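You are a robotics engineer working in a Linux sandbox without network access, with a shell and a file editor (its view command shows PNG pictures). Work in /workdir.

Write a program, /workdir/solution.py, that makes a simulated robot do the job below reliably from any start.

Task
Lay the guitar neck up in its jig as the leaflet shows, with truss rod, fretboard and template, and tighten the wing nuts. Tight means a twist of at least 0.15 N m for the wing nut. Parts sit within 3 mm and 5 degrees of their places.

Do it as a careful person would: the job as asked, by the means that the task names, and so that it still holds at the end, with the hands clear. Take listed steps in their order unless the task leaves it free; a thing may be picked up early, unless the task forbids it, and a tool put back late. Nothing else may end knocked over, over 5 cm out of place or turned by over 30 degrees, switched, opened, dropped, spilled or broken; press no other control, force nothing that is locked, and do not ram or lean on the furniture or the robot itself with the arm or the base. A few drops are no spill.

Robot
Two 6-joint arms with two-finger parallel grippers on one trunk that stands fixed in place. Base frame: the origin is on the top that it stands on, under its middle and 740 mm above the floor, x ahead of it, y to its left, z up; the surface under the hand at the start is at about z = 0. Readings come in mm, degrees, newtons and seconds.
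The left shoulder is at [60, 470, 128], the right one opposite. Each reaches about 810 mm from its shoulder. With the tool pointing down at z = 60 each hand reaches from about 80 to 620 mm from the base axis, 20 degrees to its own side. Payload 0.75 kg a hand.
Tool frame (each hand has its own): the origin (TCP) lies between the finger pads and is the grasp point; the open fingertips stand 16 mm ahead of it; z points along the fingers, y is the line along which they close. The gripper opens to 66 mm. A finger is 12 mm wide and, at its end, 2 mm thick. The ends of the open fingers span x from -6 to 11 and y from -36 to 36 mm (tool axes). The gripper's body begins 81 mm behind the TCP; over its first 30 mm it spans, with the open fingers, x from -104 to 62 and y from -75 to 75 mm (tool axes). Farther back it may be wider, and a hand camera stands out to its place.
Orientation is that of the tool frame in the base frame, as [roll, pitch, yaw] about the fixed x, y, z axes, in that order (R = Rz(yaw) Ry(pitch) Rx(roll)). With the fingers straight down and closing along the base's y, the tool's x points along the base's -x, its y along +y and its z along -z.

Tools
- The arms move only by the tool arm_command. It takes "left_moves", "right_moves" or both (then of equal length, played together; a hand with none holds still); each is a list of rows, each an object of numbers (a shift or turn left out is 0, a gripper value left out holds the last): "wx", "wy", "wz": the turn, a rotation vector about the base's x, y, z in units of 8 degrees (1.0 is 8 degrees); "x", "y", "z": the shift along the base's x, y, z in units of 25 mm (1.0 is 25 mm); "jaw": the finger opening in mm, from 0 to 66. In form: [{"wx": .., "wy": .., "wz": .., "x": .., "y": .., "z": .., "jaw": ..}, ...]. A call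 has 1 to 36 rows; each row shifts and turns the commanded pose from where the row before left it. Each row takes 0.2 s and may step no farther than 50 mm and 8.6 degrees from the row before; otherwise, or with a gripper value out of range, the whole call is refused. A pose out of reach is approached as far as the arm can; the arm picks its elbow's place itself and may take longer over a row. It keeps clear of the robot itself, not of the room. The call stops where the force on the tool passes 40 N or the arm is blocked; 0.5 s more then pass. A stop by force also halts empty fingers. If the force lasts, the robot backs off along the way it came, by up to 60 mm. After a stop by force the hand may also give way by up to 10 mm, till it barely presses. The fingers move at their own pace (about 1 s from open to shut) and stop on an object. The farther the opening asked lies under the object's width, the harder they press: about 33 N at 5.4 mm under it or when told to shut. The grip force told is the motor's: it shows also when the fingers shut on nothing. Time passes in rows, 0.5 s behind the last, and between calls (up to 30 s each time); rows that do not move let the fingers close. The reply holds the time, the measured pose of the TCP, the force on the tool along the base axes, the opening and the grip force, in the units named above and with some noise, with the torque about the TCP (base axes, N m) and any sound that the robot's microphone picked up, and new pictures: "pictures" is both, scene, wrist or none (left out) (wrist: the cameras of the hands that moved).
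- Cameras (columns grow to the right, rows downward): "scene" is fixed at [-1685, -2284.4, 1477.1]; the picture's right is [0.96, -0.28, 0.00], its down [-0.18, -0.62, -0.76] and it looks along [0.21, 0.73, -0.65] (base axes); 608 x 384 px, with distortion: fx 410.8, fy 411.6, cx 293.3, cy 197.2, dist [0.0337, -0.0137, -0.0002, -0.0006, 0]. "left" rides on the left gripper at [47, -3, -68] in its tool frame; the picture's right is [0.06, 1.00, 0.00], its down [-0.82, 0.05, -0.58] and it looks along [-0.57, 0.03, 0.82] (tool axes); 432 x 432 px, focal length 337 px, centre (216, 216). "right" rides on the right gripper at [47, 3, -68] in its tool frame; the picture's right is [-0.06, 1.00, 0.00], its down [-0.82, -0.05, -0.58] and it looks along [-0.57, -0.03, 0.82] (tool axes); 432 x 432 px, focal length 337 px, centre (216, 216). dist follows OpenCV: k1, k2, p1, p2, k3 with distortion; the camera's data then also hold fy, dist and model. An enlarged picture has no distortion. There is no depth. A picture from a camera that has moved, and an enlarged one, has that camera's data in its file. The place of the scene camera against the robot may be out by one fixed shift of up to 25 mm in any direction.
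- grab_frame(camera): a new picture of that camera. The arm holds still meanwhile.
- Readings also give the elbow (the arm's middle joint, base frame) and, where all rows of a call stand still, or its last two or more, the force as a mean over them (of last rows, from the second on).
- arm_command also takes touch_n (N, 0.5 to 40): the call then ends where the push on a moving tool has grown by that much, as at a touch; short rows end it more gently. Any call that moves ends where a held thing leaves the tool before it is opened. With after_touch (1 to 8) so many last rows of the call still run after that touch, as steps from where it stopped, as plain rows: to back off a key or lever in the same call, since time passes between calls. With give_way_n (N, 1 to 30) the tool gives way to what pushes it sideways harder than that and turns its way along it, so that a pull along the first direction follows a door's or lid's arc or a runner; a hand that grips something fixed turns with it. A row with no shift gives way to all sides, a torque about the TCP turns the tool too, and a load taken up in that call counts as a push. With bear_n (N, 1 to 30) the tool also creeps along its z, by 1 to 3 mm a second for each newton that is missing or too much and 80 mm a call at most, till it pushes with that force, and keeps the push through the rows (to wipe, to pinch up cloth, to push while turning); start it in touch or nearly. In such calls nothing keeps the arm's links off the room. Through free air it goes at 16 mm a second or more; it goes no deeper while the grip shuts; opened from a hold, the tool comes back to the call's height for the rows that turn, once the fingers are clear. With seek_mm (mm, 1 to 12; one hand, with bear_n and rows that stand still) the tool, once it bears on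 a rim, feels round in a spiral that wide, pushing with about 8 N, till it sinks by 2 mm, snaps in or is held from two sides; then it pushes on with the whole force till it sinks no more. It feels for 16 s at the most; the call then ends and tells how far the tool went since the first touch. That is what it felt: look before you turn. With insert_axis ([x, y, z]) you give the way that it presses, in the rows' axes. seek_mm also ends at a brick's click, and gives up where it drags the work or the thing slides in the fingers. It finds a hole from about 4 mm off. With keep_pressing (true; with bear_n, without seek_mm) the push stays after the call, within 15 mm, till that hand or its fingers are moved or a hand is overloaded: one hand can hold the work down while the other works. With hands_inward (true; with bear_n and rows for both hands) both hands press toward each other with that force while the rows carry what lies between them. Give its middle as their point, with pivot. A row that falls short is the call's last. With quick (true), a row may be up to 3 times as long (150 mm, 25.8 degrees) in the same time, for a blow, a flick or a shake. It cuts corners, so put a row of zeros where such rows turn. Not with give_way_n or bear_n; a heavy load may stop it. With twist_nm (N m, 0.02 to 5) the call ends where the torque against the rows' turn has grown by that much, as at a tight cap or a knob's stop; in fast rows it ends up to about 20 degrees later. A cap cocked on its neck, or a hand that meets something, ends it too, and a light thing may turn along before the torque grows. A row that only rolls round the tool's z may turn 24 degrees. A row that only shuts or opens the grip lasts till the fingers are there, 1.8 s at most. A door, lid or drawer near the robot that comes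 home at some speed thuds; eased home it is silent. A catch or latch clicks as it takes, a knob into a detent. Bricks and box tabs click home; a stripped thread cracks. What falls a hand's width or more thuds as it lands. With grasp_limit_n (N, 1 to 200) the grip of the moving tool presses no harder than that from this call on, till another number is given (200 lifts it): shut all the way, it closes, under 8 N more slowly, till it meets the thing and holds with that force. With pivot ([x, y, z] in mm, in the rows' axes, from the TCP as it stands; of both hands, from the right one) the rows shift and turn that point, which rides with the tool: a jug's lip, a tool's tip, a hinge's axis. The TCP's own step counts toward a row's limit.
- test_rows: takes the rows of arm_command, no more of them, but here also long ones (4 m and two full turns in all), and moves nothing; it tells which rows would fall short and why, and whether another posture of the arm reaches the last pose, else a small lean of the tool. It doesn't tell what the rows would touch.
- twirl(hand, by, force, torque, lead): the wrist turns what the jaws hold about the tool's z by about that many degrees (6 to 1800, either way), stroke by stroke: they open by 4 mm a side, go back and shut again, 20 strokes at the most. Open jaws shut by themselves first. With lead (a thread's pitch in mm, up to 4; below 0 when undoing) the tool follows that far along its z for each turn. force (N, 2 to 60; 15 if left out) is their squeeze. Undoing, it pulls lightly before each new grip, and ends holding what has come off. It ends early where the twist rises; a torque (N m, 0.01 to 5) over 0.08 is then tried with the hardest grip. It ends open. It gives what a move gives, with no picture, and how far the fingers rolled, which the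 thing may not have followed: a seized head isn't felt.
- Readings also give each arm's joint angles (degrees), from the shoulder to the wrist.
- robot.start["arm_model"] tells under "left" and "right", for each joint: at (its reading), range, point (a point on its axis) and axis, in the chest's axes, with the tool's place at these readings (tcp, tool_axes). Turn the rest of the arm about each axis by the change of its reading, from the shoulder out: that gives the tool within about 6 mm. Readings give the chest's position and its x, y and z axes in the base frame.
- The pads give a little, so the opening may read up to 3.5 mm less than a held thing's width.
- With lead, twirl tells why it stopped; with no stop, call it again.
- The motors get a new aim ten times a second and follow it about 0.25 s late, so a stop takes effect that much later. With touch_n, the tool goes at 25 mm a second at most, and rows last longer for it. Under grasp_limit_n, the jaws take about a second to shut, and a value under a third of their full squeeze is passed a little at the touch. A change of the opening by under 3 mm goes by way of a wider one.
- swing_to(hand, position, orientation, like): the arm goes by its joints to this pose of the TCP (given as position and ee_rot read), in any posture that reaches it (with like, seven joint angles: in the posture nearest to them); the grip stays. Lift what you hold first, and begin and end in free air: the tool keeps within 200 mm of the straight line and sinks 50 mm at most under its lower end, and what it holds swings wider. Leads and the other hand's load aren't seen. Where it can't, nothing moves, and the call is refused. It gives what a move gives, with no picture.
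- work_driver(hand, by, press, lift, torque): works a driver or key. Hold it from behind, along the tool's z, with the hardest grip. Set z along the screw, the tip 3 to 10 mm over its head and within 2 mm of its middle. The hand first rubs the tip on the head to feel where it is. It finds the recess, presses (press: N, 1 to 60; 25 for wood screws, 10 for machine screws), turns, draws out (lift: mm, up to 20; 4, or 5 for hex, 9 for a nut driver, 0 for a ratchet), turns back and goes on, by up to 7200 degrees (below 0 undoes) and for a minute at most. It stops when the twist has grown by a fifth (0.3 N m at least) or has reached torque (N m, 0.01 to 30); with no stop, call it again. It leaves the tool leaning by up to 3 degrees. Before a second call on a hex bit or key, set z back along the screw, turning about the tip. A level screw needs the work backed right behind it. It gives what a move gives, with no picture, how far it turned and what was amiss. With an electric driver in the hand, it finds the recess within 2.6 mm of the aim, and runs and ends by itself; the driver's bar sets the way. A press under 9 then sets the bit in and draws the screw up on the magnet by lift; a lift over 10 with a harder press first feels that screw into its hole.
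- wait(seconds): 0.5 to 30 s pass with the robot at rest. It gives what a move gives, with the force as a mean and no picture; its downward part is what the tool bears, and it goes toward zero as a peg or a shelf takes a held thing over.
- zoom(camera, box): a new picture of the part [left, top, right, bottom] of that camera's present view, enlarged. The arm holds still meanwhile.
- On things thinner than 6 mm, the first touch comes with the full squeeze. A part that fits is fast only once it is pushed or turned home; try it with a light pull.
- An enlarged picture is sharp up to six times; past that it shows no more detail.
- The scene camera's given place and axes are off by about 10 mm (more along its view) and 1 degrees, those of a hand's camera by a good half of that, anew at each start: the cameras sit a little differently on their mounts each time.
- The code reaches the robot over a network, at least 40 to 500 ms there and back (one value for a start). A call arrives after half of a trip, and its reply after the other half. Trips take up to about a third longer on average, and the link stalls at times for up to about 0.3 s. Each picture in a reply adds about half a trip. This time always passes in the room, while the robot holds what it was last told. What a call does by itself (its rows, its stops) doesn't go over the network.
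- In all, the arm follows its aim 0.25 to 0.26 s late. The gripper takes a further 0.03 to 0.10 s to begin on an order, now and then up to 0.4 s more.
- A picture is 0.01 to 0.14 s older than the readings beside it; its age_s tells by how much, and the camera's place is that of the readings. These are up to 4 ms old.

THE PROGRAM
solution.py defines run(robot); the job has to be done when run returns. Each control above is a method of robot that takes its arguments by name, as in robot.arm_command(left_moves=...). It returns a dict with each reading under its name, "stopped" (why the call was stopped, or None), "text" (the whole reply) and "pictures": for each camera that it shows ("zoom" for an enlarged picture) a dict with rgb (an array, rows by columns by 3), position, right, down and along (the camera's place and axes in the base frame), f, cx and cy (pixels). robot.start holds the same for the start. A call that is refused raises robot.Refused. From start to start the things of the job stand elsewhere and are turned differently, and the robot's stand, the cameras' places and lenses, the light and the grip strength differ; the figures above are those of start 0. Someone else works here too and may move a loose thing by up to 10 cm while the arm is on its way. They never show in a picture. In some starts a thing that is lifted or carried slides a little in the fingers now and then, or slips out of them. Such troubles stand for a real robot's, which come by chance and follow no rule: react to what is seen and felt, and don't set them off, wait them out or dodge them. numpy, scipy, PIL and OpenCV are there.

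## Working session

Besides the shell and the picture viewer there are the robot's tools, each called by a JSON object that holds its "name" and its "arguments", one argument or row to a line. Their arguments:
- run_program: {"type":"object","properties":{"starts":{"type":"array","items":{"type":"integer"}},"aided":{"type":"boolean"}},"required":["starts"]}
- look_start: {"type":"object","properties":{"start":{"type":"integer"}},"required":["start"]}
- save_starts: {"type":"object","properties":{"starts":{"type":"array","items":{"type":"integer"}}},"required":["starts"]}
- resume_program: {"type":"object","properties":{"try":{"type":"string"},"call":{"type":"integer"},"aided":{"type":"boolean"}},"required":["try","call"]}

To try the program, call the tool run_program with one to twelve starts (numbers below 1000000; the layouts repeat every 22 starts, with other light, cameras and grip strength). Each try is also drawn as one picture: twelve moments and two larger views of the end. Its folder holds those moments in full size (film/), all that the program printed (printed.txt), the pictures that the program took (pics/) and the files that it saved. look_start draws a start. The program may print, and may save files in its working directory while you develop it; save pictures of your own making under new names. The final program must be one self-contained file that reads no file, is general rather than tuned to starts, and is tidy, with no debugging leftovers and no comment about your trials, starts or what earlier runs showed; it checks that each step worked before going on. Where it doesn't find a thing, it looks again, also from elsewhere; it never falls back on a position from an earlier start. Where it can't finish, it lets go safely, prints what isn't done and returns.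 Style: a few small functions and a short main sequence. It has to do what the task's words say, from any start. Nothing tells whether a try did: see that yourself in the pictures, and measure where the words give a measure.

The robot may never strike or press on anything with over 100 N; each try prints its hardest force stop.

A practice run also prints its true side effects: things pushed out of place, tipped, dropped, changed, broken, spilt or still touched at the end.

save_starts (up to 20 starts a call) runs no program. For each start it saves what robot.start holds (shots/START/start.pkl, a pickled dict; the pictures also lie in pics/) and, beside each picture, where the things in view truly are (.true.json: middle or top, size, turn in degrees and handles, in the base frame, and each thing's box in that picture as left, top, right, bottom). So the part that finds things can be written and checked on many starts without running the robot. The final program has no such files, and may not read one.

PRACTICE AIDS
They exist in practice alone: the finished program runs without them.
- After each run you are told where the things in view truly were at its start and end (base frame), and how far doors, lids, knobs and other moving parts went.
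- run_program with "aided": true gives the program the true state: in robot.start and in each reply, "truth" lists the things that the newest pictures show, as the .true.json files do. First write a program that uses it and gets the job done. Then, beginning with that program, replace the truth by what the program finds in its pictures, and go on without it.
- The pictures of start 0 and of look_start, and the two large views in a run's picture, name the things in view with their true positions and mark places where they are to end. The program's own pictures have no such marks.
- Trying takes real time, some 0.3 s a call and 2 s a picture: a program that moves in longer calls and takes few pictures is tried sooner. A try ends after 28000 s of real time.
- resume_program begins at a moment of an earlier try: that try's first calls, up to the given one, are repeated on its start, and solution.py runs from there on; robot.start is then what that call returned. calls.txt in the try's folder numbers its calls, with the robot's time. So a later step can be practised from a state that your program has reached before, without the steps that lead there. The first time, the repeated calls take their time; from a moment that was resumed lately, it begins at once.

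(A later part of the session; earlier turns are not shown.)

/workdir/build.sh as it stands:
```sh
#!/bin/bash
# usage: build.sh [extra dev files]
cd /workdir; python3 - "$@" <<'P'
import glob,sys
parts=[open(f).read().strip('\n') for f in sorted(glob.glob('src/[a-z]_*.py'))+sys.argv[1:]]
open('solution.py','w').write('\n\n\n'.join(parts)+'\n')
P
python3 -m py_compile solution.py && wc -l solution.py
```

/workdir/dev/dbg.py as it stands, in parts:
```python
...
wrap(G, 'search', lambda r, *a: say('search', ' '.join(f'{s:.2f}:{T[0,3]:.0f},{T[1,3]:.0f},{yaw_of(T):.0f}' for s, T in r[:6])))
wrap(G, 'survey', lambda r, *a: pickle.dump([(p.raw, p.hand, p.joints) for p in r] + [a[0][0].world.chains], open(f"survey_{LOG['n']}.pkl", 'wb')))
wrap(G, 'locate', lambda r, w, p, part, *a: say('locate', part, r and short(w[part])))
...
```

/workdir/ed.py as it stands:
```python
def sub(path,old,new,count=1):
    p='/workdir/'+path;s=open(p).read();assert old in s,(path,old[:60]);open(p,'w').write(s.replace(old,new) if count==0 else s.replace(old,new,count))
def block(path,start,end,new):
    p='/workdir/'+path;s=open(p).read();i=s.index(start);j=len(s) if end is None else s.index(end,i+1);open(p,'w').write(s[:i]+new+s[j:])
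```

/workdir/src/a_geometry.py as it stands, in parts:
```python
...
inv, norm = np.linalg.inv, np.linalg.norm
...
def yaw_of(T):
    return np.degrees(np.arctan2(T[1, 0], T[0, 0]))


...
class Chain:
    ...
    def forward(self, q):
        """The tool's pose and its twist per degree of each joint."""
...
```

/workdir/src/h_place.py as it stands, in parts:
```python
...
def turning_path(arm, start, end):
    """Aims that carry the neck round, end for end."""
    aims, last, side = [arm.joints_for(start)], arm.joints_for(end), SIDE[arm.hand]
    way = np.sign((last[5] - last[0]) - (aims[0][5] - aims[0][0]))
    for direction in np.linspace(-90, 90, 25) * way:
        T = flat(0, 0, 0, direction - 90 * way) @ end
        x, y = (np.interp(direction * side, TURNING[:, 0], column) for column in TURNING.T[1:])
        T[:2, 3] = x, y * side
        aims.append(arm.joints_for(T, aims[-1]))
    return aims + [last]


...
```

```bash
cd /workdir; sed -i 's/\[a\[0\]\[0\].world.chains\]/[a[0][0].robot.start]/' dev/dbg.py; ./build.sh dev/dbg.py dev/x1.py; time python3 dev/fake.py 1 2>&1| grep -v 'look\|settle\|lower\|jaw' | cut -c1-200
```

```text
1258 solution.py
[22 34s] CHECKPOINT survey cpu 3
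[22 34s] plan neck (145.0,-12.0,0.0 yaw 89.00 tilt 0.00) ('right', '(25.0,0.0,19.5 yaw 0.00 tilt 0.00)', '(368.0,-37.4,17.8 yaw -90.00 tilt 0.00)')
[31 50s] TAKE neck True
FAKE miss 9.467877550702636e-05 [  69.44   23.53   72.11    0.     84.32 -176.18]
FAKE miss 9.86029250774863e-05 [  69.18   24.04   71.31    0.01   84.61 -181.43]
FAKE miss 0.00010250851855061989 [  68.92   24.54   70.5     0.01   84.92 -186.68]
FAKE miss 0.00010793937324661006 [  68.67   25.06   69.67    0.01   85.23 -191.92]
FAKE miss 0.00011302941280915976 [  68.41   25.59   68.83    0.02   85.55 -197.16]
FAKE miss 0.00010317431877451435 [  68.16   26.07   68.05    0.02   85.85 -201.37]
FAKE miss 2.9681421805889166e-05 [  67.95   26.16   67.9     0.02   85.91 -196.59]
FAKE miss 2.9775552272241687e-05 [  67.74   26.24   67.76    0.02   85.96 -191.82]
FAKE miss 2.9877494176567802e-05 [  67.53   26.33   67.61    0.02   86.02 -187.04]
FAKE miss 2.9986990942587315e-05 [  67.32   26.42   67.47    0.02   86.08 -182.26]
FAKE miss 3.0103742326091174e-05 [  67.11   26.5    67.33    0.02   86.13 -177.49]
[45 92s] INSERT neck True [-0.02 -0.03 -2.99 -0.    0.    0.  ]
[46 92s] held at [ 0.03 -0.02 -2.99 -0.   -0.    0.  ]
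[52 101s] PLACED neck [ 0.03 -0.02 -2.99 -0.   -0.    0.  ]
[52 101s] CHECKPOINT neck cpu 6
[52 101s] plan rod (473.0,150.0,12.0 yaw -90.00 tilt 0.00) ('left', '(0.0,0.0,20.5 yaw 0.00 tilt 0.00)', '(368.0,55.5,32.6 yaw -90.00 tilt 0.00)')
[62 119s] TAKE rod True
[73 136s] INSERT rod True [-0.01  0.02 -2.99  0.    0.   -0.  ]
[74 136s] held at [-0.02 -0.01 -2.99 -0.    0.   -0.  ]
[80 145s] PLACED rod [-0.02 -0.01 -2.99 -0.    0.   -0.  ]
[80 145s] CHECKPOINT rod cpu 7
[80 145s] plan pin 0 (254.7,-487.8,9.0 yaw -100.00 tilt 0.00) ('right', '(0.0,0.0,33.5 yaw 0.00 tilt 0.00)', '(354.0,-119.9,22.6 yaw -60.00 tilt 0.00)')
[89 161s] TAKE pin 0 True
[99 176s] INSERT pin 0 True [-0.02 -0.03 -2.99 -0.    0.   -0.  ]
[100 176s] held at [ 0.03 -0.02 -2.99 -0.   -0.   -0.  ]
[106 185s] PLACED pin 0 [ 0.03 -0.02 -2.99 -0.   -0.   -0.  ]
[106 185s] CHECKPOINT pin 0 cpu 10
[106 185s] plan template (560.0,-380.0,12.0 yaw -69.00 tilt 0.00) ('right', '(0.0,1.5,17.3 yaw -176.00 tilt 0.00)', '(367.9,-267.1,30.7 yaw -90.00 tilt 0.03)')
[114 199s] TAKE template True
[123 213s] INSERT template True [-0.03 -0.02 -2.98 -0.    0.   -0.  ]
[124 213s] held at [ 0.02 -0.03 -2.98 -0.   -0.   -0.  ]
[130 222s] PLACED template [ 0.02 -0.03 -2.98 -0.   -0.   -0.  ]
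[130 222s] CHECKPOINT template cpu 11
real	0m10.394s
user	0m10.809s
sys	0m0.310s
```

```bash
cd /workdir; python3 - <<'E'
from ed import *
sub('src/h_place.py',"    way = np.sign((last[5] - last[0]) - (aims[0][5] - aims[0][0]))\n","    way = np.sign(yaw_of(arm.chain.forward((aims[0] + last) / 2)[0] @ inv(start)))\n")
E
./build.sh dev/dbg.py dev/x1.py; python3 dev/fake.py 1 2>&1| grep -v 'look\|settle\|lower\|jaw' | cut -c1-200 | head -5;python3 dev/fake.py 0 2>&1| grep  'plan\|FAKE\|Error' | cut -c1-200
```

```text
1258 solution.py
[22 34s] CHECKPOINT survey cpu 2
[22 34s] plan neck (145.0,-12.0,0.0 yaw 89.00 tilt 0.00) ('right', '(25.0,0.0,19.5 yaw 0.00 tilt 0.00)', '(368.0,-37.4,17.8 yaw -90.00 tilt 0.00)')
[31 50s] TAKE neck True
[43 76s] INSERT neck True [-0.02 -0.03 -2.99 -0.    0.   -0.  ]
[44 76s] held at [ 0.03 -0.02 -2.99 -0.   -0.   -0.  ]
[22 34s] plan neck (237.0,136.0,0.0 yaw -89.00 tilt 0.00) ('left', '(25.0,0.0,19.5 yaw 0.00 tilt 0.00)', '(368.0,162.6,17.8 yaw -90.00 tilt 0.00)')
[49 76s] plan rod (473.0,351.0,12.0 yaw -90.00 tilt 0.00) ('left', '(0.0,0.0,20.5 yaw 0.00 tilt 0.00)', '(368.0,255.5,32.6 yaw -90.00 tilt 0.00)')
[76 118s] plan pin 0 (398.5,-258.1,9.0 yaw -69.00 tilt 0.00) ('right', '(-4.9,-2.8,33.8 yaw 30.00 tilt 20.00)', '(354.0,80.1,22.6 yaw 30.00 tilt 0.00)')
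[103 160s] plan template (486.0,-149.0,12.0 yaw -90.00 tilt 0.00) ('right', '(0.0,1.5,17.3 yaw -176.00 tilt 0.00)', '(368.0,-66.9,30.6 yaw -90.00 tilt 0.00)')
```

{"name": "run_program", "arguments": {
  "starts": [0,2,8,4]
}}

```text
start 0: the program ran to its end; ended at 230 s after 121 calls; force stops 0; side effects: none; picture: runs/012_start0/film.png
truly, at the start (base frame, mm): routed neck blank middle [237.0, 136.0, 13.0], turned -89.0 degrees; truss rod middle [473.0, 351.0, 17.0], turned -90.0 degrees; locating pin middle [358.0, -274.0, 22.0], turned 111.0 degrees; locating pin middle [399.0, -258.0, 22.0], turned 111.0 degrees; drilled fretboard middle [536.0, 351.0, 15.0], turned -90.0 degrees; peghead template middle [486.0, -149.0, 15.0], turned -90.0 degrees; clamp bar middle [626.0, -204.0, 8.0], turned 58.0 degrees; clamp bar middle [515.0, 47.0, 8.0], turned -86.0 degrees; pin block middle [378.0, -266.0, 9.0], turned -69.0 degrees; template rest middle [487.0, -148.0, 6.0], turned -90.0 degrees; fretboard rest middle [511.0, 351.0, 6.0], turned -90.0 degrees; leaflet middle [695.0, 136.0, 133.0], turned -91.0 degrees
truly, at the end (base frame, mm): routed neck blank middle [369.0, 163.0, 31.0], turned -90.0 degrees; truss rod middle [369.0, 254.0, 39.0], turned -90.0 degrees; drilled fretboard middle [536.0, 351.0, 15.0], turned -90.0 degrees; peghead template middle [367.0, -62.0, 46.0], turned -90.0 degrees; clamp bar middle [626.0, -204.0, 8.0], turned 58.0 degrees; clamp bar middle [515.0, 47.0, 8.0], turned -86.0 degrees; wing nut middle [112.0, 321.0, 9.0], turned -8.0 degrees; template rest middle [487.0, -148.0, 6.0], turned -90.0 degrees; pin block middle [378.0, -266.0, 9.0], turned -69.0 degrees; fretboard rest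 middle [511.0, 351.0, 6.0], turned -90.0 degrees; upper cross brace middle [368.0, 705.0, 8.0], turned 0.0 degrees; leaflet middle [695.0, 136.0, 133.0], turned -91.0 degrees; lower cross brace middle [368.0, 755.0, 8.0], turned 0.0 degrees
 [-0.04 -0.   -0.03 -0.    0.02  0.02]
[104 192s] settle right [ 0.05 -0.18 -0.29 -0.14  0.05  0.13] lag [-0.16  0.31  0.3  -0.29 -0.05 -0.1 ]
[105 194s] lower 10.3 tool [364.53 -66.7   59.65] give [ 0.02  0.32  4.63  0.18 -0.11 -0.08] F [1.6, 1.4, 11.9] M [-0.22, 0.05, 0.04] w 51.3
[106 202s] felt tool [364.42 -64.76  59.48] give [-0.08  2.22  4.55  0.72 -0.34  0.31] F [-1.6, -3.4, 5.5] M [0.11, -0.12, 0.05] w 51.2
[106 202s] INSERT template False [-0.07  2.61  7.3   0.81 -0.34  0.27]
[107 202s] look right jig:0.80 neck:0.98 rod:1.00 template:0.29 template in hand moved [-0.01 -0.   -0.01 -0.    0.    0.  ]
[107 202s] held at [-2.64  0.07  7.53  0.35  0.93  0.21]
[108 206s] lower -30.0 tool [360.57 -69.86  70.91] give [ -4.06  -2.87 -14.51  -1.44   1.38   0.29] F [-2.4, -2.8, -3.3] M [0.07, -0.07, 0.04] w 51.2
[109 206s] look right jig:0.75 neck:0.96 rod:0.86 template:0.21 template in hand moved [-0.01 -0.   -0.   -0.    0.01  0.01]
[110 209s] settle right [-0.53  0.54  0.19 -0.12 -0.36  0.03] lag [-0.39  0.39  0.2   0.07  0.11 -0.4 ]
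[111 209s] look right jig:0.64 neck:0.93 rod:0.78 template:0.23 template in hand moved [ 0. -0. -0. -0. -0. -0.]
[112 212s] settle right [ 0.24  0.01  0.31  0.19  0.37 -0.07] lag [-0.21  0.32  0.38 -0.36 -0.07 -0.17]
[113 214s] lower 9.7 tool [364.32 -66.93  59.47] give [ 0.14  0.34  4.38  0.1   0.01 -0.  ] F [0.6, -0.4, 10.0] M [-0.14, 0.01, 0.02] w 51.2
[114 222s] felt tool [364.2  -64.48  59.25] give [ 0.04  2.75  4.31  0.96 -0.37  0.47] F [-0.4, -2.1, 6.0] M [0.04, -0.14, 0.13] w 50.8
[114 222s] INSERT template False [-0.06  3.01  7.16  0.8  -0.71  0.57]
[115 222s] look right jig:0.80 neck:0.79 rod:1.00 template:0.40 template in hand moved [-1.31  0.14 -2.07  0.66  0.46  0.33]
[115 222s] held at [-4.19 -0.23  9.52  1.42  0.45  0.14]
[116 225s] jaw 66 tool [363.38 -65.91  55.58] give [-0.84  1.47  0.78  0.49  0.07 -0.11] F [0.6, 1.0, 2.1] M [0.05, 0.04, 0.06] w 66.0
[117 226s] lower -60.0 tool [361.03 -69.04  96.71] give [ -3.55  -2.29 -18.54  -1.75   1.79  -0.12] F [0.1, 0.4, -3.5] M [0.06, -0.04, 0.02] w 66.0
[118 228s] jaw 66 tool [361.03 -68.94  97.2 ] give [ -3.56  -2.19 -18.04  -1.74   1.69  -0.12] F [0.6, 0.4, -3.8] M [0.05, -0.07, 0.06] w 66.0
[119 228s] look right jig:0.62 neck:1.00 rod:0.53 template:0.13 block:0.19
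[121 230s] look right jig:0.60 neck:1.00 rod:1.00 board:0.43 template:0.21 block:0.17 pin 1:0.21
[121 230s] PLACED template [-4.2  -0.26  9.52  1.43  0.45  0.14]
[121 230s] CHECKPOINT template cpu 78

start 2: the program ran to its end; ended at 338 s after 172 calls; force stops 0; side effects: none; picture: runs/012_start2/film.png
truly, at the start (base frame, mm): routed neck blank middle [227.0, -75.0, 13.0], turned -87.0 degrees; truss rod middle [459.0, 142.0, 17.0], turned -90.0 degrees; locating pin middle [388.0, -433.0, 22.0], turned 91.0 degrees; drilled fretboard middle [522.0, 142.0, 15.0], turned -90.0 degrees; peghead template middle [495.0, -343.0, 15.0], turned -87.0 degrees; clamp bar middle [514.0, -152.0, 8.0], turned -87.0 degrees; clamp bar middle [553.0, -213.0, 8.0], turned 102.0 degrees; fretboard rest middle [497.0, 142.0, 6.0], turned -90.0 degrees; pin block middle [366.0, -433.0, 9.0], turned -89.0 degrees; leaflet middle [698.0, 73.0, 133.0], turned -89.0 degrees; upper cross brace middle [368.0, 505.0, 8.0], turned 0.0 degrees
truly, at the end (base frame, mm): routed neck blank middle [368.0, -37.0, 31.0], turned -90.0 degrees; truss rod middle [368.0, 56.0, 34.0], turned -90.0 degrees; locating pin middle [355.0, -119.0, 43.0], turned -30.0 degrees; drilled fretboard middle [522.0, 142.0, 15.0], turned -90.0 degrees; peghead template middle [368.0, -267.0, 37.0], turned -90.0 degrees; clamp bar middle [514.0, -152.0, 8.0], turned -87.0 degrees; clamp bar middle [553.0, -213.0, 8.0], turned 102.0 degrees; template rest middle [496.0, -342.0, 6.0], turned -87.0 degrees; pin block middle [360.0, -434.0, 9.0], turned -89.0 degrees; upper cross brace middle [368.0, 505.0, 8.0], turned 0.0 degrees; fretboard rest middle [497.0, 142.0, 6.0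], turned -90.0 degrees
:1.00 board:1.00 template:0.96 bar 0:0.55 bar 1:1.00
[152 302s] settle right [ 0.63 -0.3   0.25  0.03  0.11  0.19] lag [-0.3   0.24  0.19 -0.13  0.08 -0.37]
[153 304s] lower 9.9 tool [ 491.22 -345.92   28.86] give [ 0.57  0.61 -0.64 -0.02  0.07 -0.16] F [1.1, 0.0, 1.9] M [-0.08, 0.05, 0.12] w 65.7
[154 305s] jaw 0 tool [ 490.41 -345.99   27.75] give [-0.22  0.5  -1.74  0.08  0.08 -0.16] F [-1.2, -0.1, 4.3] M [-0.02, -0.03, 0.0] w 52.1
[155 308s] lower -40.0 tool [ 485.14 -347.55   52.67] give [ -5.67  -0.95 -17.06  -0.47   2.04   0.  ] F [0.4, -1.5, -4.2] M [0.04, -0.09, 0.05] w 52.1
[155 308s] TAKE template True
[159 312s] look right jig:0.87 neck:0.67 rod:1.00 template:0.53 pin 0:0.30 template in hand moved [-0.36  0.05 -0.92 -0.04 -0.19  0.06]
[160 315s] settle right [-0.56  0.03 -0.58 -0.08 -0.02  0.06] lag [-0.4   0.24  0.06 -0.05  0.18 -0.46]
[161 315s] look right jig:0.91 neck:0.70 rod:0.68 template:0.36 pin 0:0.27 template in hand moved [-0.03  0.01 -0.08  0.04  0.04  0.01]
[162 319s] settle right [-0.15  0.15  0.73 -0.07  0.22 -0.07] lag [-0.4   0.19  0.29 -0.14 -0.22 -0.49]
[163 320s] lower 9.3 tool [ 364.17 -268.82   58.67] give [ 0.02  0.51  5.95  0.2  -0.19 -0.21] F [-2.6, -3.6, 15.3] M [0.04, 0.02, 0.01] w 51.9
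[164 328s] felt tool [ 363.08 -269.66   50.87] give [-1.03 -0.37 -1.97 -0.31  0.19  0.1 ] F [-3.6, -3.1, 0.6] M [0.03, -0.17, -0.04] w 51.8
[165 330s] lower 6.0 tool [ 363.18 -269.65   50.67] give [-0.93 -0.37  3.83 -0.31  0.19  0.1 ] F [-4.0, -4.2, 11.6] M [-0.14, -0.11, -0.05] w 51.8
[165 330s] INSERT template True [-0.86 -0.47  0.93 -0.21 -0.01  0.21]
[166 330s] look right jig:0.64 neck:0.52 rod:0.80 template:0.18 template in hand moved [ 0.   -0.   -0.01 -0.01 -0.01 -0.  ]
[166 330s] held at [ 0.4  -0.73  0.81 -0.04 -0.17  0.24]
[167 332s] jaw 66 tool [ 362.3  -268.64   50.67] give [-1.73  0.53  3.73 -0.11  0.4   0.01] F [-4.9, -3.5, 13.7] M [-0.16, -0.2, -0.08] w 65.1
[168 334s] lower -60.0 tool [ 359.29 -269.8    95.51] give [ -5.23  -0.65 -11.39  -0.94   1.78   0.06] F [1.2, 0.6, -3.4] M [0.06, -0.01, 0.07] w 65.9
[169 335s] jaw 66 tool [ 359.09 -269.88   96.09] give [ -5.43  -0.75 -10.78  -0.84   1.68  -0.14] F [1.1, -0.1, -2.4] M [0.05, -0.08, 0.05] w 65.9
[170 335s] look right jig:0.60 neck:0.87 rod:0.66 board:0.87 template:0.91 pin 0:0.64
[172 338s] look right jig:0.62 neck:0.78 rod:1.00 board:0.84 template:1.00 pin 0:0.68
[172 338s] PLACED template [ 0.54 -0.24  0.22  0.29  0.03 -0.19]
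[172 338s] CHECKPOINT template cpu 89

start 8: the program ran to its end; ended at 387 s after 201 calls; force stops 0; side effects: none; picture: runs/012_start8/film.png
truly, at the start (base frame, mm): routed neck blank middle [171.0, -18.0, 13.0], turned 94.0 degrees; truss rod middle [461.0, 125.0, 17.0], turned -88.0 degrees; drilled fretboard middle [524.0, 127.0, 15.0], turned -88.0 degrees; peghead template middle [568.0, -348.0, 15.0], turned -106.0 degrees; clamp bar middle [508.0, -162.0, 8.0], turned -93.0 degrees; clamp bar middle [513.0, -215.0, 8.0], turned -90.0 degrees; fretboard rest middle [499.0, 126.0, 6.0], turned -88.0 degrees; leaflet middle [697.0, -8.0, 133.0], turned -91.0 degrees; pin block middle [334.0, -463.0, 9.0], turned -80.0 degrees
truly, at the end (base frame, mm): routed neck blank middle [368.0, -37.0, 31.0], turned -90.0 degrees; truss rod middle [369.0, 55.0, 34.0], turned -90.0 degrees; locating pin middle [355.0, -119.0, 43.0], turned 120.0 degrees; drilled fretboard middle [524.0, 127.0, 15.0], turned -88.0 degrees; peghead template middle [367.0, -267.0, 37.0], turned -90.0 degrees; clamp bar middle [508.0, -162.0, 8.0], turned -93.0 degrees; clamp bar middle [513.0, -215.0, 8.0], turned -90.0 degrees; pin block middle [328.0, -463.0, 9.0], turned -80.0 degrees; template rest middle [569.0, -347.0, 6.0], turned -106.0 degrees; upper cross brace middle [368.0, 505.0, 8.0], turned 0.0 degrees; lower cross brace middle [368.0, 555.0, 8.0], turned 0.0 degrees; straight brace middle [518.0, 520.0, 8.0], turned -90.0 degrees; fretboard rest middle [499.0, 126.0, 6.0], turned -88.0 degrees; leaflet middle [697.0, -8.0, 133.0], turned -91.0 degrees
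64 tilt 0.00) ('right', '(0.0,1.5,17.3 yaw -176.00 tilt 0.00)', '(372.9,-264.1,34.1 yaw -89.59 tilt 0.25)')
[177 348s] look right board:0.70 template:1.00 bar 0:1.00 bar 1:1.00
[179 351s] look right board:0.93 template:1.00 bar 0:1.00 bar 1:1.00
[180 354s] settle right [ 0.05  0.36  0.34 -0.01  0.1  -0.11] lag [-0.45  0.24  0.46 -0.13 -0.2  -0.64]
[181 356s] lower 9.9 tool [ 575.14 -343.72   28.22] give [-1.19  0.11 -0.97 -0.14  0.33 -0.2 ] F [-0.2, -1.1, 1.6] M [0.0, 0.06, 0.08] w 66.2
[182 357s] jaw 0 tool [ 575.33 -343.31   27.61] give [-1.    0.52 -1.57 -0.14  0.33 -0.4 ] F [0.7, -0.3, 4.5] M [0.05, 0.12, 0.08] w 51.5
[183 359s] lower -40.0 tool [ 571.54 -343.88   49.31] give [ -5.03  -0.06 -19.58  -0.58   2.25  -0.41] F [0.2, 0.0, -2.8] M [0.04, -0.1, 0.07] w 51.5
[183 359s] TAKE template True
[187 364s] look right jig:0.80 neck:0.42 template:0.83 pin 0:1.00 template in hand moved [-0.09  0.11  0.18  0.11  0.02  0.13]
[188 368s] settle right [ 0.29 -1.43 -1.39 -0.13  0.22  0.19] lag [-0.24  0.04  0.42 -0.15 -0.22 -0.22]
[189 368s] look right jig:0.87 neck:0.68 template:0.92 pin 0:1.00 template in hand moved [ 0.03  0.   -0.03  0.02 -0.01  0.  ]
[192 374s] settle right [ 0.11  0.2  -0.18 -0.05 -0.02 -0.1 ] lag [-0.35  0.18  0.07 -0.21  0.22 -0.35]
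[193 376s] lower 10.2 tool [ 374.34 -264.66   53.65] give [-0.42  0.    0.18  0.13 -0.08 -0.05] F [1.5, -0.3, 2.5] M [-0.06, 0.04, 0.03] w 51.5
[194 377s] lower 6.0 tool [ 374.63 -264.52   50.84] give [-0.11  0.11  3.38  0.13 -0.08 -0.16] F [-2.1, -3.2, 11.8] M [-0.17, -0.08, -0.1] w 51.7
[194 377s] INSERT template True [-0.22  0.22  0.27  0.2  -0.05 -0.06]
[195 377s] look right jig:0.59 neck:0.48 template:0.78 template in hand moved [ 0.03  0.   -0.03  0.06  0.   -0.01]
[195 377s] held at [ 0.37 -0.49  0.61  0.13  0.24 -0.  ]
[196 381s] jaw 66 tool [ 374.24 -265.13   50.89] give [-0.41  0.2   3.48  0.23 -0.07 -0.16] F [-0.2, 1.0, 1.3] M [-0.07, 0.02, -0.04] w 65.4
[197 383s] lower -60.0 tool [ 370.8  -267.14   95.87] give [ -4.18  -2.07 -11.24  -0.78   1.35  -0.34] F [0.0, 0.6, -3.0] M [0.1, -0.03, 0.07] w 65.5
[198 384s] jaw 66 tool [ 370.8  -266.92   96.17] give [ -4.19  -1.87 -10.94  -0.79   1.35  -0.24] F [1.5, -0.6, -2.5] M [0.07, -0.08, 0.07] w 65.5
[199 384s] look right jig:0.66 neck:0.74 template:1.00 pin 0:1.00
[201 386s] look right jig:0.55 neck:0.65 board:0.55 template:1.00 bar 0:1.00 pin 0:1.00
[201 386s] PLACED template [ 0.54 -0.35  0.24  0.39  0.03 -0.18]
[201 386s] CHECKPOINT template cpu 94

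start 4: the program ran to its end; ended at 87 s after 44 calls; force stops 0; side effects: none; picture: runs/012_start4/film.png
truly, at the start (base frame, mm): routed neck blank middle [189.0, -27.0, 13.0], turned -90.0 degrees; truss rod middle [418.0, 136.0, 17.0], turned -89.0 degrees; drilled fretboard middle [481.0, 137.0, 15.0], turned -89.0 degrees; peghead template middle [459.0, -271.0, 15.0], turned -84.0 degrees; clamp bar middle [460.0, -140.0, 8.0], turned -92.0 degrees; clamp bar middle [574.0, -353.0, 8.0], turned -11.0 degrees; template rest middle [460.0, -270.0, 6.0], turned -84.0 degrees; pin block middle [275.0, -469.0, 9.0], turned -92.0 degrees; fretboard rest middle [456.0, 136.0, 6.0], turned -89.0 degrees; leaflet middle [646.0, 7.0, 133.0], turned -90.0 degrees
truly, at the end (base frame, mm): routed neck blank middle [189.0, -27.0, 13.0], turned -90.0 degrees; truss rod middle [418.0, 136.0, 17.0], turned -89.0 degrees; locating pin middle [253.0, -468.0, 22.0], turned 88.0 degrees; locating pin middle [297.0, -469.0, 22.0], turned 88.0 degrees; drilled fretboard middle [481.0, 137.0, 15.0], turned -89.0 degrees; peghead template middle [459.0, -271.0, 15.0], turned -84.0 degrees; clamp bar middle [460.0, -140.0, 8.0], turned -92.0 degrees; clamp bar middle [574.0, -353.0, 8.0], turned -11.0 degrees; wing nut middle [72.0, 196.0, 9.0], turned -92.0 degrees; wing nut middle [73.0, 126.0, 9.0], turned -115.0 degrees; pin block middle [275.0, -469.0, 9.0], turned -92.0 degrees; upper cross brace middle [318.0, 505.0, 8.0], turned 0.0 degrees; lower cross brace middle [318.0, 555.0, 8.0], turned 0.0 degrees; template rest middle [460.0, -270.0, 6.0], turned -84.0 degrees; straight brace middle [468.0, 520.0, 8.0], turned -90.0 degrees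; fretboard rest middle [456.0, 136.0, 6.0], turned -89.0 degrees
2,-90 0.29:326,-250,87 0.27:351,-58,-99 0.25:298,-30,-95
[22 28s] locate jig (317.8,-33.7,-0.0 yaw -89.93 tilt 0.00)
[22 28s] search 0.85:190,-26,-90 0.67:190,-5,-90 0.66:186,-58,-90 0.64:190,16,-90 0.58:190,37,-90 0.57:190,-82,-90
[22 28s] locate neck (188.8,-25.8,-0.0 yaw -90.00 tilt 0.00)
[22 28s] search 0.79:480,138,-89 0.51:480,191,-89 0.45:480,82,-91 0.45:484,26,-89 0.42:480,166,-89 0.41:480,110,-91
[22 28s] locate board (481.6,138.0,12.0 yaw -89.15 tilt 0.01)
[22 28s] search 0.97:418,138,-90 0.75:418,110,-90 0.74:418,65,91 0.71:418,160,91 0.66:418,180,91 0.64:421,86,-90
[22 28s] locate rod (418.4,137.5,12.0 yaw -89.15 tilt 0.00)
[22 28s] search 0.27:557,131,-100 0.27:670,115,69 0.22:570,162,-104 0.22:629,178,152 0.21:670,143,74 0.21:667,90,65
[22 28s] locate template False
[22 28s] search 0.80:273,-467,91 0.50:438,25,-174 0.48:250,-467,91 0.47:295,-467,91 0.45:436,247,-178 0.39:460,23,173
[22 28s] locate block (274.4,-466.8,-0.0 yaw 88.45 tilt 0.00)
[22 28s] search 0.94:574,-352,169 0.93:461,-138,87 0.65:579,-331,-13 0.63:482,-138,-91 0.62:437,-138,-91 0.62:571,-376,-9
[22 28s] locate bar 0 (574.4,-350.6,0.0 yaw 169.32 tilt 0.00)
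[22 28s] search 0.93:574,-352,169 0.93:461,-138,87 0.65:579,-331,-13 0.63:482,-138,-91 0.63:435,-135,-91 0.62:569,-376,-9
[22 28s] locate bar 1 (460.4,-137.5,-0.0 yaw 87.98 tilt 0.00)
[22 28s] search 0.96:74,126,-116 0.95:302,384,70 0.93:72,195,91 0.91:342,430,146 0.79:221,-354,-144 0.75:104,368,-158
[22 28s] locate nut 0 (73.0,126.1,0.0 yaw -115.75 tilt 0.00)
[22 28s] search 0.96:74,126,-116 0.95:302,384,70 0.93:72,195,91 0.91:342,430,146 0.79:221,-354,-144 0.75:104,368,-158
[22 28s] locate nut 1 (301.8,382.8,-0.0 yaw 69.55 tilt 0.00)
[22 28s] search 0.95:302,384,70 0.95:74,126,-116 0.93:72,195,91 0.91:342,430,146 0.79:101,368,21 0.79:221,-354,-144
[22 28s] locate nut 2 (72.2,195.4,-0.0 yaw 89.43 tilt 0.00)
[22 28s] search 0.95:302,384,70 0.95:74,126,-116 0.93:72,195,91 0.91:342,430,146 0.79:101,368,21 0.79:221,-354,-144
[22 28s] locate nut 3 (383.2,178.6,-0.0 yaw -85.66 tilt 0.00)
[44 87s] search 0.20:614,178,147 0.18:573,93,91 0.15:579,121,-113 0.14:626,102,-113 0.14:667,153,139 0.12:636,172,147
[44 87s] locate template False
Traceback (most recent call last):
  File "solution.py", line 1253, in run
    find_all(world, arms); checkpoint(world, arms, 'survey')
    ~~~~~~~~^^^^^^^^^^^^^
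  File "solution.py", line 951, in find_all
    raise Trouble(f'not found: {", ".join(missing)}')
<run_path>.Trouble: not found: template
```

```bash
cd /workdir; cut -c1-175 runs/012_start0/printed.txt | grep -v 'search' | sed 's/  */ /g' | head -75
```

```text
[22 29s] locate jig (361.9,163.8,0.0 yaw -89.96 tilt 0.00)
[22 29s] locate neck (231.8,136.6,-0.0 yaw -88.78 tilt 0.00)
[22 29s] locate board (529.9,352.0,12.0 yaw -89.87 tilt 0.00)
[22 29s] locate rod (467.7,352.0,12.0 yaw -89.92 tilt 0.00)
[22 29s] locate template (481.3,-149.9,12.0 yaw -90.15 tilt 0.00)
[22 29s] locate block (483.6,244.8,-0.0 yaw 1.04 tilt 0.00)
[22 29s] locate bar 0 (510.0,47.9,-0.0 yaw 94.16 tilt 0.00)
[22 29s] locate bar 1 (621.4,-204.5,-0.0 yaw -121.83 tilt 0.00)
[22 29s] locate nut 0 (397.3,608.3,-0.0 yaw 105.90 tilt 0.00)
[22 29s] locate nut 1 (179.1,530.2,0.0 yaw -44.70 tilt 0.00)
[22 29s] locate nut 2 (342.3,554.2,-0.0 yaw 33.70 tilt 0.00)
[22 29s] locate nut 3 (647.3,-592.0,0.0 yaw 160.32 tilt 0.00)
[22 29s] CHECKPOINT survey cpu 39
[22 29s] plan neck (231.6,136.0,-0.0 yaw -88.93 tilt 0.00) ('left', '(25.0,0.0,19.5 yaw 0.00 tilt 0.00)', '(362.6,162.0,17.8 yaw -90.01 tilt 0.00)')
[24 60s] look left jig:0.72 neck:0.98
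[26 63s] look left jig:1.00 neck:0.98
[27 66s] settle left [ 0.64 -0.08 0.35 0.17 0.16 -0.01] lag [-0.17 0.12 0.38 -0.28 -0.24 -0.1 ]
[28 68s] lower 23.4 tool [230.2 112.14 20.66] give [-0.91 -0.83 0.58 0.11 0.19 0.11] F [0.5, 0.3, 2.3] M [0.08, -0.02, 0.01] w 65.9
[29 70s] jaw 0 tool [230. 112.32 19.98] give [-1.1 -0.63 -0.13 0.11 0.19 0.11] F [0.1, 0.0, 4.5] M [-0.01, -0.33, -0.01] w 50.9
[30 72s] lower -40.0 tool [226.38 119.31 42.16] give [ -5. 6.59 -18.38 2.55 1.63 0.16] F [0.9, -0.8, -8.7] M [-0.18, -0.03, 0.01] w 50.9
[30 72s] TAKE neck True
[31 72s] look left jig:1.00 neck:0.70 neck in hand moved [-1.46 0.03 -0.91 -0.17 -2. 0.12]
[33 76s] look left jig:0.83 neck:0.51 neck in hand moved [-0.09 0. 0.1 0.22 0.04 0.02]
[35 80s] look right jig:0.73 neck:1.00 rod:0.91 board:0.84 template:1.00 bar 0:0.81 block:0.10 neck in hand moved [-0.1 -0.05 0.01 0.06 0.08 0.03]
[37 84s] settle left [-1.09 0.19 -1.39 0.05 -0.35 0.09] lag [-0.28 0.79 0.27 0.02 0.16 -0.41]
[38 84s] look left jig:0.78 neck:0.72 neck in hand moved [ 0.02 0.02 0.07 -0.06 -0.42 -0.07]
[39 84s] look right jig:0.99 neck:0.71 template:1.00 neck in hand moved [ 0.08 0.01 -0.02 -0.02 -0.04 -0.01]
[40 87s] settle left [-0.17 -0.1 0.21 0.15 0.17 0.06] lag [-0.29 0.69 0.51 -0.02 -0.19 -0.46]
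[41 88s] lower 9.7 tool [362.57 137.2 39.53] give [ 0.02 -0.43 -0.11 -0. 0. 0.1 ] F [0.5, 0.6, -1.8] M [0.01, 0.01, -0.11] w 50.9
[42 90s] lower 6.0 tool [362.37 137.1 37.06] give [-0.15 -0.57 3.39 -0.11 -0.09 0.1 ] F [1.3, -0.7, 5.2] M [0.22, 0.46, -0.13] w 50.9
[42 90s] INSERT neck True [-0.08 -0.4 0.5 -0.27 -0.26 0.02]
[43 90s] look left jig:0.49 neck:0.61 neck in hand moved [ 0.08 0.02 0.04 -0.11 0.08 -0.03]
[43 90s] held at [-0.44 0.16 0.07 0.33 -0.07 -0.02]
[44 92s] jaw 66 tool [362.31 137.55 35.47] give [-0.23 -0.49 2.08 -0.1 0.01 0.1 ] F [-0.8, 1.0, 1.7] M [0.02, 0.07, -0.04] w 66.3
[45 94s] lower -60.0 tool [360.93 139.53 83.36] give [ -2.33 2.19 -10.65 1.15 1.04 0.22] F [1.3, 0.2, -4.3] M [-0.07, -0.02, -0.03] w 66.3
[46 95s] jaw 66 tool [360.93 139.43 83.78] give [ -2.33 2.1 -10.25 1.15 1.04 0.22] F [-0.3, 0.1, -3.0] M [-0.03, -0.03, -0.02] w 66.3
[47 95s] look left jig:0.75 neck:0.96 template:1.00
[49 97s] look left jig:0.49 neck:0.98 rod:1.00 template:1.00 bar 0:1.00
[49 97s] PLACED neck [-0.19 0.23 -0.22 -0.31 -0.19 -0.03]
[49 97s] CHECKPOINT neck cpu 48
[49 97s] plan rod (467.6,351.0,12.0 yaw -90.01 tilt 0.00) ('left', '(0.0,0.0,20.5 yaw 0.00 tilt 0.00)', '(362.9,255.7,35.1 yaw -90.01 tilt 0.37)')
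[53 102s] look left jig:0.46 neck:0.99 rod:1.00 board:0.93 bar 0:1.00 block:0.06
[55 106s] look left jig:0.89 rod:0.87 board:0.91 block:0.05 pin 0:0.14
[58 112s] settle left [ 0.15 -0.07 0.16 -0.05 0.06 -0.26] lag [-0.11 0.38 0.12 -0.27 0.05 -0.02]
[59 114s] lower 9.8 tool [467.2 350.7 33.04] give [-0. -0.67 0.45 -0.08 -0.02 0.24] F [0.3, -0.2, 1.8] M [0.04, 0.07, 0.02] w 24.3
[60 115s] jaw 0 tool [466.9 350.8 32.54] give [-0.3 -0.57 -0.05 -0.08 -0.02 0.24] F [1.0, 0.5, 5.3] M [-0.03, 0.1, -0.08] w 5.2
[61 117s] lower -40.0 tool [461.82 352.63 57.6 ] give [ -5.6 1.14 -15.28 0.52 2.16 0.08] F [1.1, 0.0, -5.3] M [-0.06, -0.06, -0.07] w 5.2
[61 117s] TAKE rod True
[62 117s] look left jig:0.34 rod:0.87 board:0.49 rod in hand moved [-0.06 0.01 -0.96 -0.88 0.27 -0.16]
[64 122s] look left jig:0.91 neck:1.00 rod:0.97 rod in hand moved [ 0.18 -0.18 -1.82 -0.33 -2.04 0.25]
[66 125s] look right jig:0.57 neck:0.66 rod:0.39 board:0.17 template:1.00 bar 0:1.00 block:0.12 rod in hand moved [-0.05 0.07 1.17 -0.12 0.79 -0.05]
[67 128s] settle left [ 0.38 -0.56 -0.39 0.14 0.01 0.16] lag [-0.2 0.2 0.31 -0.17 -0.04 -0.33]
[68 128s] look left jig:1.00 neck:1.00 rod:0.98 rod in hand moved [-0.14 -0.03 -0.48 0.06 0.01 0.02]
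[69 128s] look right jig:0.43 neck:0.70 rod:0.57 board:1.00 bar 0:1.00 block:0.11 rod in hand moved [ 0.4 0.01 0.87 0.06 -0. 0. ]
[70 132s] settle left [-0.07 -0.07 0.03 -0.19 -0.12 -0.11] lag [-0.17 0.33 0.14 -0.26 0.22 -0.14]
[71 134s] lower 10.0 tool [363.32 253.79 57.09] give [-0.17 -0.72 4.68 -0.1 -0.09 0.1 ] F [-0.5, 2.1, 12.0] M [0.05, 0.15, -0.08] w 5.2
[72 135s] lower 0.0 tool [363.31 253.77 57.09] give [-0.16 -0.72 4.68 -0.2 -0.09 0.1 ] F [-0.8, 1.5, 12.5] M [0.07, 0.14, -0.1] w 5.2
[73 143s] felt tool [363.7 253.64 57.06] give [ 0.24 -0.81 4.69 -0.52 -0.47 0.41] F [-3.6, 3.3, 9.2] M [-0.14, -0.07, -0.02] w 5.2
[73 143s] INSERT rod True [ 0.36 -0.94 1.66 -0.35 -0.35 0.5 ]
[74 143s] look left jig:1.00 neck:1.00 rod:0.95 rod in hand moved [-0.02 -0.06 -1.44 -0.05 1.7 0.43]
[74 143s] held at [0.7 0.41 3.03 0.42 1.41 0.04]
[75 145s] jaw 24 tool [361.22 251.91 57.26] give [-2.48 -2.51 4.78 -0.4 -0.08 0. ] F [-4.4, 2.3, 11.7] M [0.08, 0.05, 0.1] w 23.6
[76 147s] lower -60.0 tool [358.3 254.11 101.56] give [ -5.79 -0.26 -11.34 0.76 1.48 -0.14] F [-0.1, -0.1, -3.7] M [-0.07, -0.02, 0.08] w 24.2
[77 149s] jaw 66 tool [358.88 253.9 103.18] give [-5.2 -0.46 -9.73 0.66 1.58 -0.15] F [0.2, -1.2, -2.7] M [0.01, -0.06, 0.06] w 65.8
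[78 149s] look left jig:0.63 neck:1.00 rod:0.14 bar 0:1.00
[80 152s] look left jig:0.73 neck:0.97 rod:0.81 template:1.00 bar 0:1.00
[80 152s] PLACED rod [0.55 0.65 2.83 0.67 1.75 0.02]
[80 152s] CHECKPOINT rod cpu 61
[80 152s] plan pin 0 (483.0,266.8,9.0 yaw 0.88 tilt 0.00) ('left', '(0.0,0.0,33.5 yaw 0.00 tilt 0.00)', '(349.0,80.4,26.0 yaw -90.00 tilt 0.11)')
[84 159s] look left board:0.93 block:0.02
[84 159s] TAKE pin 0 False
[85 163s] jaw 24 tool [479.95 264.26 144.71] give [-2.75 -2.22 -5.19 0.13 0.67 -0.56] F [-4.2, 2.9, -0.8] M [-0.01, 0.09, -0.12] w 24.2
[85 163s] plan template (481.4,-149.3,12.0 yaw -90.03 tilt 0.00) ('right', '(0.0,1.5,17.3 yaw -176.00 tilt 0.00)', '(363.1,-66.5,34.1 yaw -90.00 tilt 0.10)')
[88 167s] look right jig:0.24 neck:1.00 rod:1.00 board:0.84 template:1.00 bar 0:1.00 bar 1:1.00 block:0.12
[90 170s] look right jig:0.19 neck:1.00 template:0.94 bar 0:0.84
```

View /workdir/runs/012_start8/film.png

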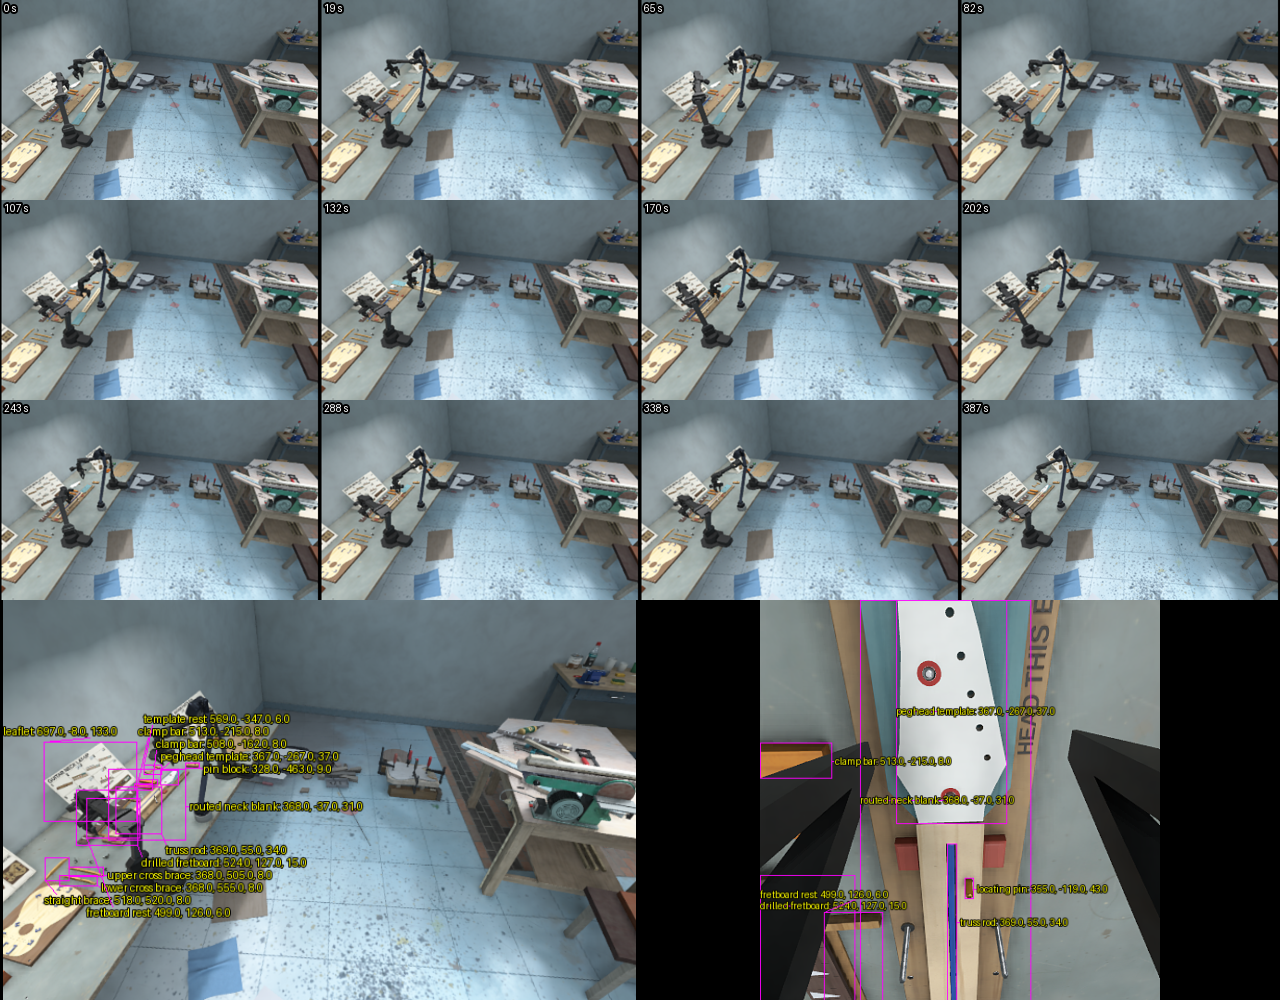

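```bash
cd /workdir; cat > lk.py <<'E'
import sys,cv2,glob,numpy as np
# lk.py run first last [columns] [size]
run=sys.argv[1];fs=sorted(glob.glob(f'/workdir/runs/{run}/looks/*.jpg'))
if ',' in sys.argv[2]: want=set(map(int,sys.argv[2].strip(',').split(',')));fs=[f for f in fs if int(f[-8:-4]) in want];a=sys.argv[3:]
else: fs=[f for f in fs if int(sys.argv[2])<=int(f[-8:-4])<=int(sys.argv[3])];a=sys.argv[4:]
c=int(a[0]) if a else 4;z=int(a[1]) if len(a)>1 else 480
ims=[cv2.resize(cv2.imread(f),(z,z),interpolation=cv2.INTER_AREA) for f in fs]
while len(ims)%c: ims.append(ims[0]*0)
cv2.imwrite('/workdir/pics/a.png',np.vstack([np.hstack(ims[i:i+c]) for i in range(0,len(ims),c)]))
E
python3 lk.py 012_start0 64,66,68,69,74,80,90,107, 4 480; grep -h 'search' runs/012_start0/printed.txt | sed -n '5,6p;9p' | cut -c1-150;  cut -c1-175 runs/012_start0/printed.txt | grep -v 'search' | sed 's/  */ /g' | sed -n 76,86p
```

```text
[22 29s] search 0.43:478,-150,-91 0.29:614,282,-104 0.23:617,301,-104 0.23:686,190,74 0.22:617,209,95 0.21:674,168,74
[22 29s] search 0.56:546,-520,169 0.52:542,-543,169 0.49:489,245,4 0.46:375,-267,-70 0.44:489,462,0 0.43:542,-567,178
[22 29s] search 0.95:398,608,104 0.90:107,321,49 0.88:180,530,-47 0.84:342,554,35 0.74:644,-592,146 0.73:458,-74,42
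[91 172s] settle right [ 0.1 0.07 3.18 0.14 -0.17 -0.03] lag [-0.28 0.58 0.06 -0.2 0.04 -0.31]
[92 174s] lower 7.0 tool [ 482.41 -149.21 30.25] give [-0.34 -0.26 0.91 -0. -0. -0. ] F [1.6, 0.2, 1.9] M [-0.08, 0.01, 0.06] w 66.2
[93 175s] jaw 0 tool [ 481.01 -149.5 27.58] give [-1.72 -0.55 -1.81 -0.15 0.38 0.01] F [0.7, 0.5, 3.3] M [-0.14, 0.08, 0.04] w 51.4
[94 177s] lower -40.0 tool [ 477.7 -151.62 48.49] give [ -5.2 -2.79 -21.15 -1.39 2.13 0.05] F [-1.1, -0.3, -3.2] M [-0.02, -0.04, 0.07] w 51.4
[94 177s] TAKE template True
[98 181s] look right jig:0.88 neck:0.37 rod:0.34 template:0.30 template in hand moved [-0.05 -0. 0.02 -0. 0.01 0.01]
[99 184s] settle right [ 0.65 0.24 -0.52 0.03 -0.04 -0.08] lag [-0.25 0.46 0.16 -0.19 0.11 -0.35]
[100 184s] look right jig:1.00 neck:0.98 rod:0.74 template:0.33 template in hand moved [-0.04 -0. -0.03 -0. 0.02 0.02]
[104 192s] settle right [ 0.05 -0.18 -0.29 -0.14 0.05 0.13] lag [-0.16 0.31 0.3 -0.29 -0.05 -0.1 ]
[105 194s] lower 10.3 tool [364.53 -66.7 59.65] give [ 0.02 0.32 4.63 0.18 -0.11 -0.08] F [1.6, 1.4, 11.9] M [-0.22, 0.05, 0.04] w 51.3
[106 202s] felt tool [364.42 -64.76 59.48] give [-0.08 2.22 4.55 0.72 -0.34 0.31] F [-1.6, -3.4, 5.5] M [0.11, -0.12, 0.05] w 51.2
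```

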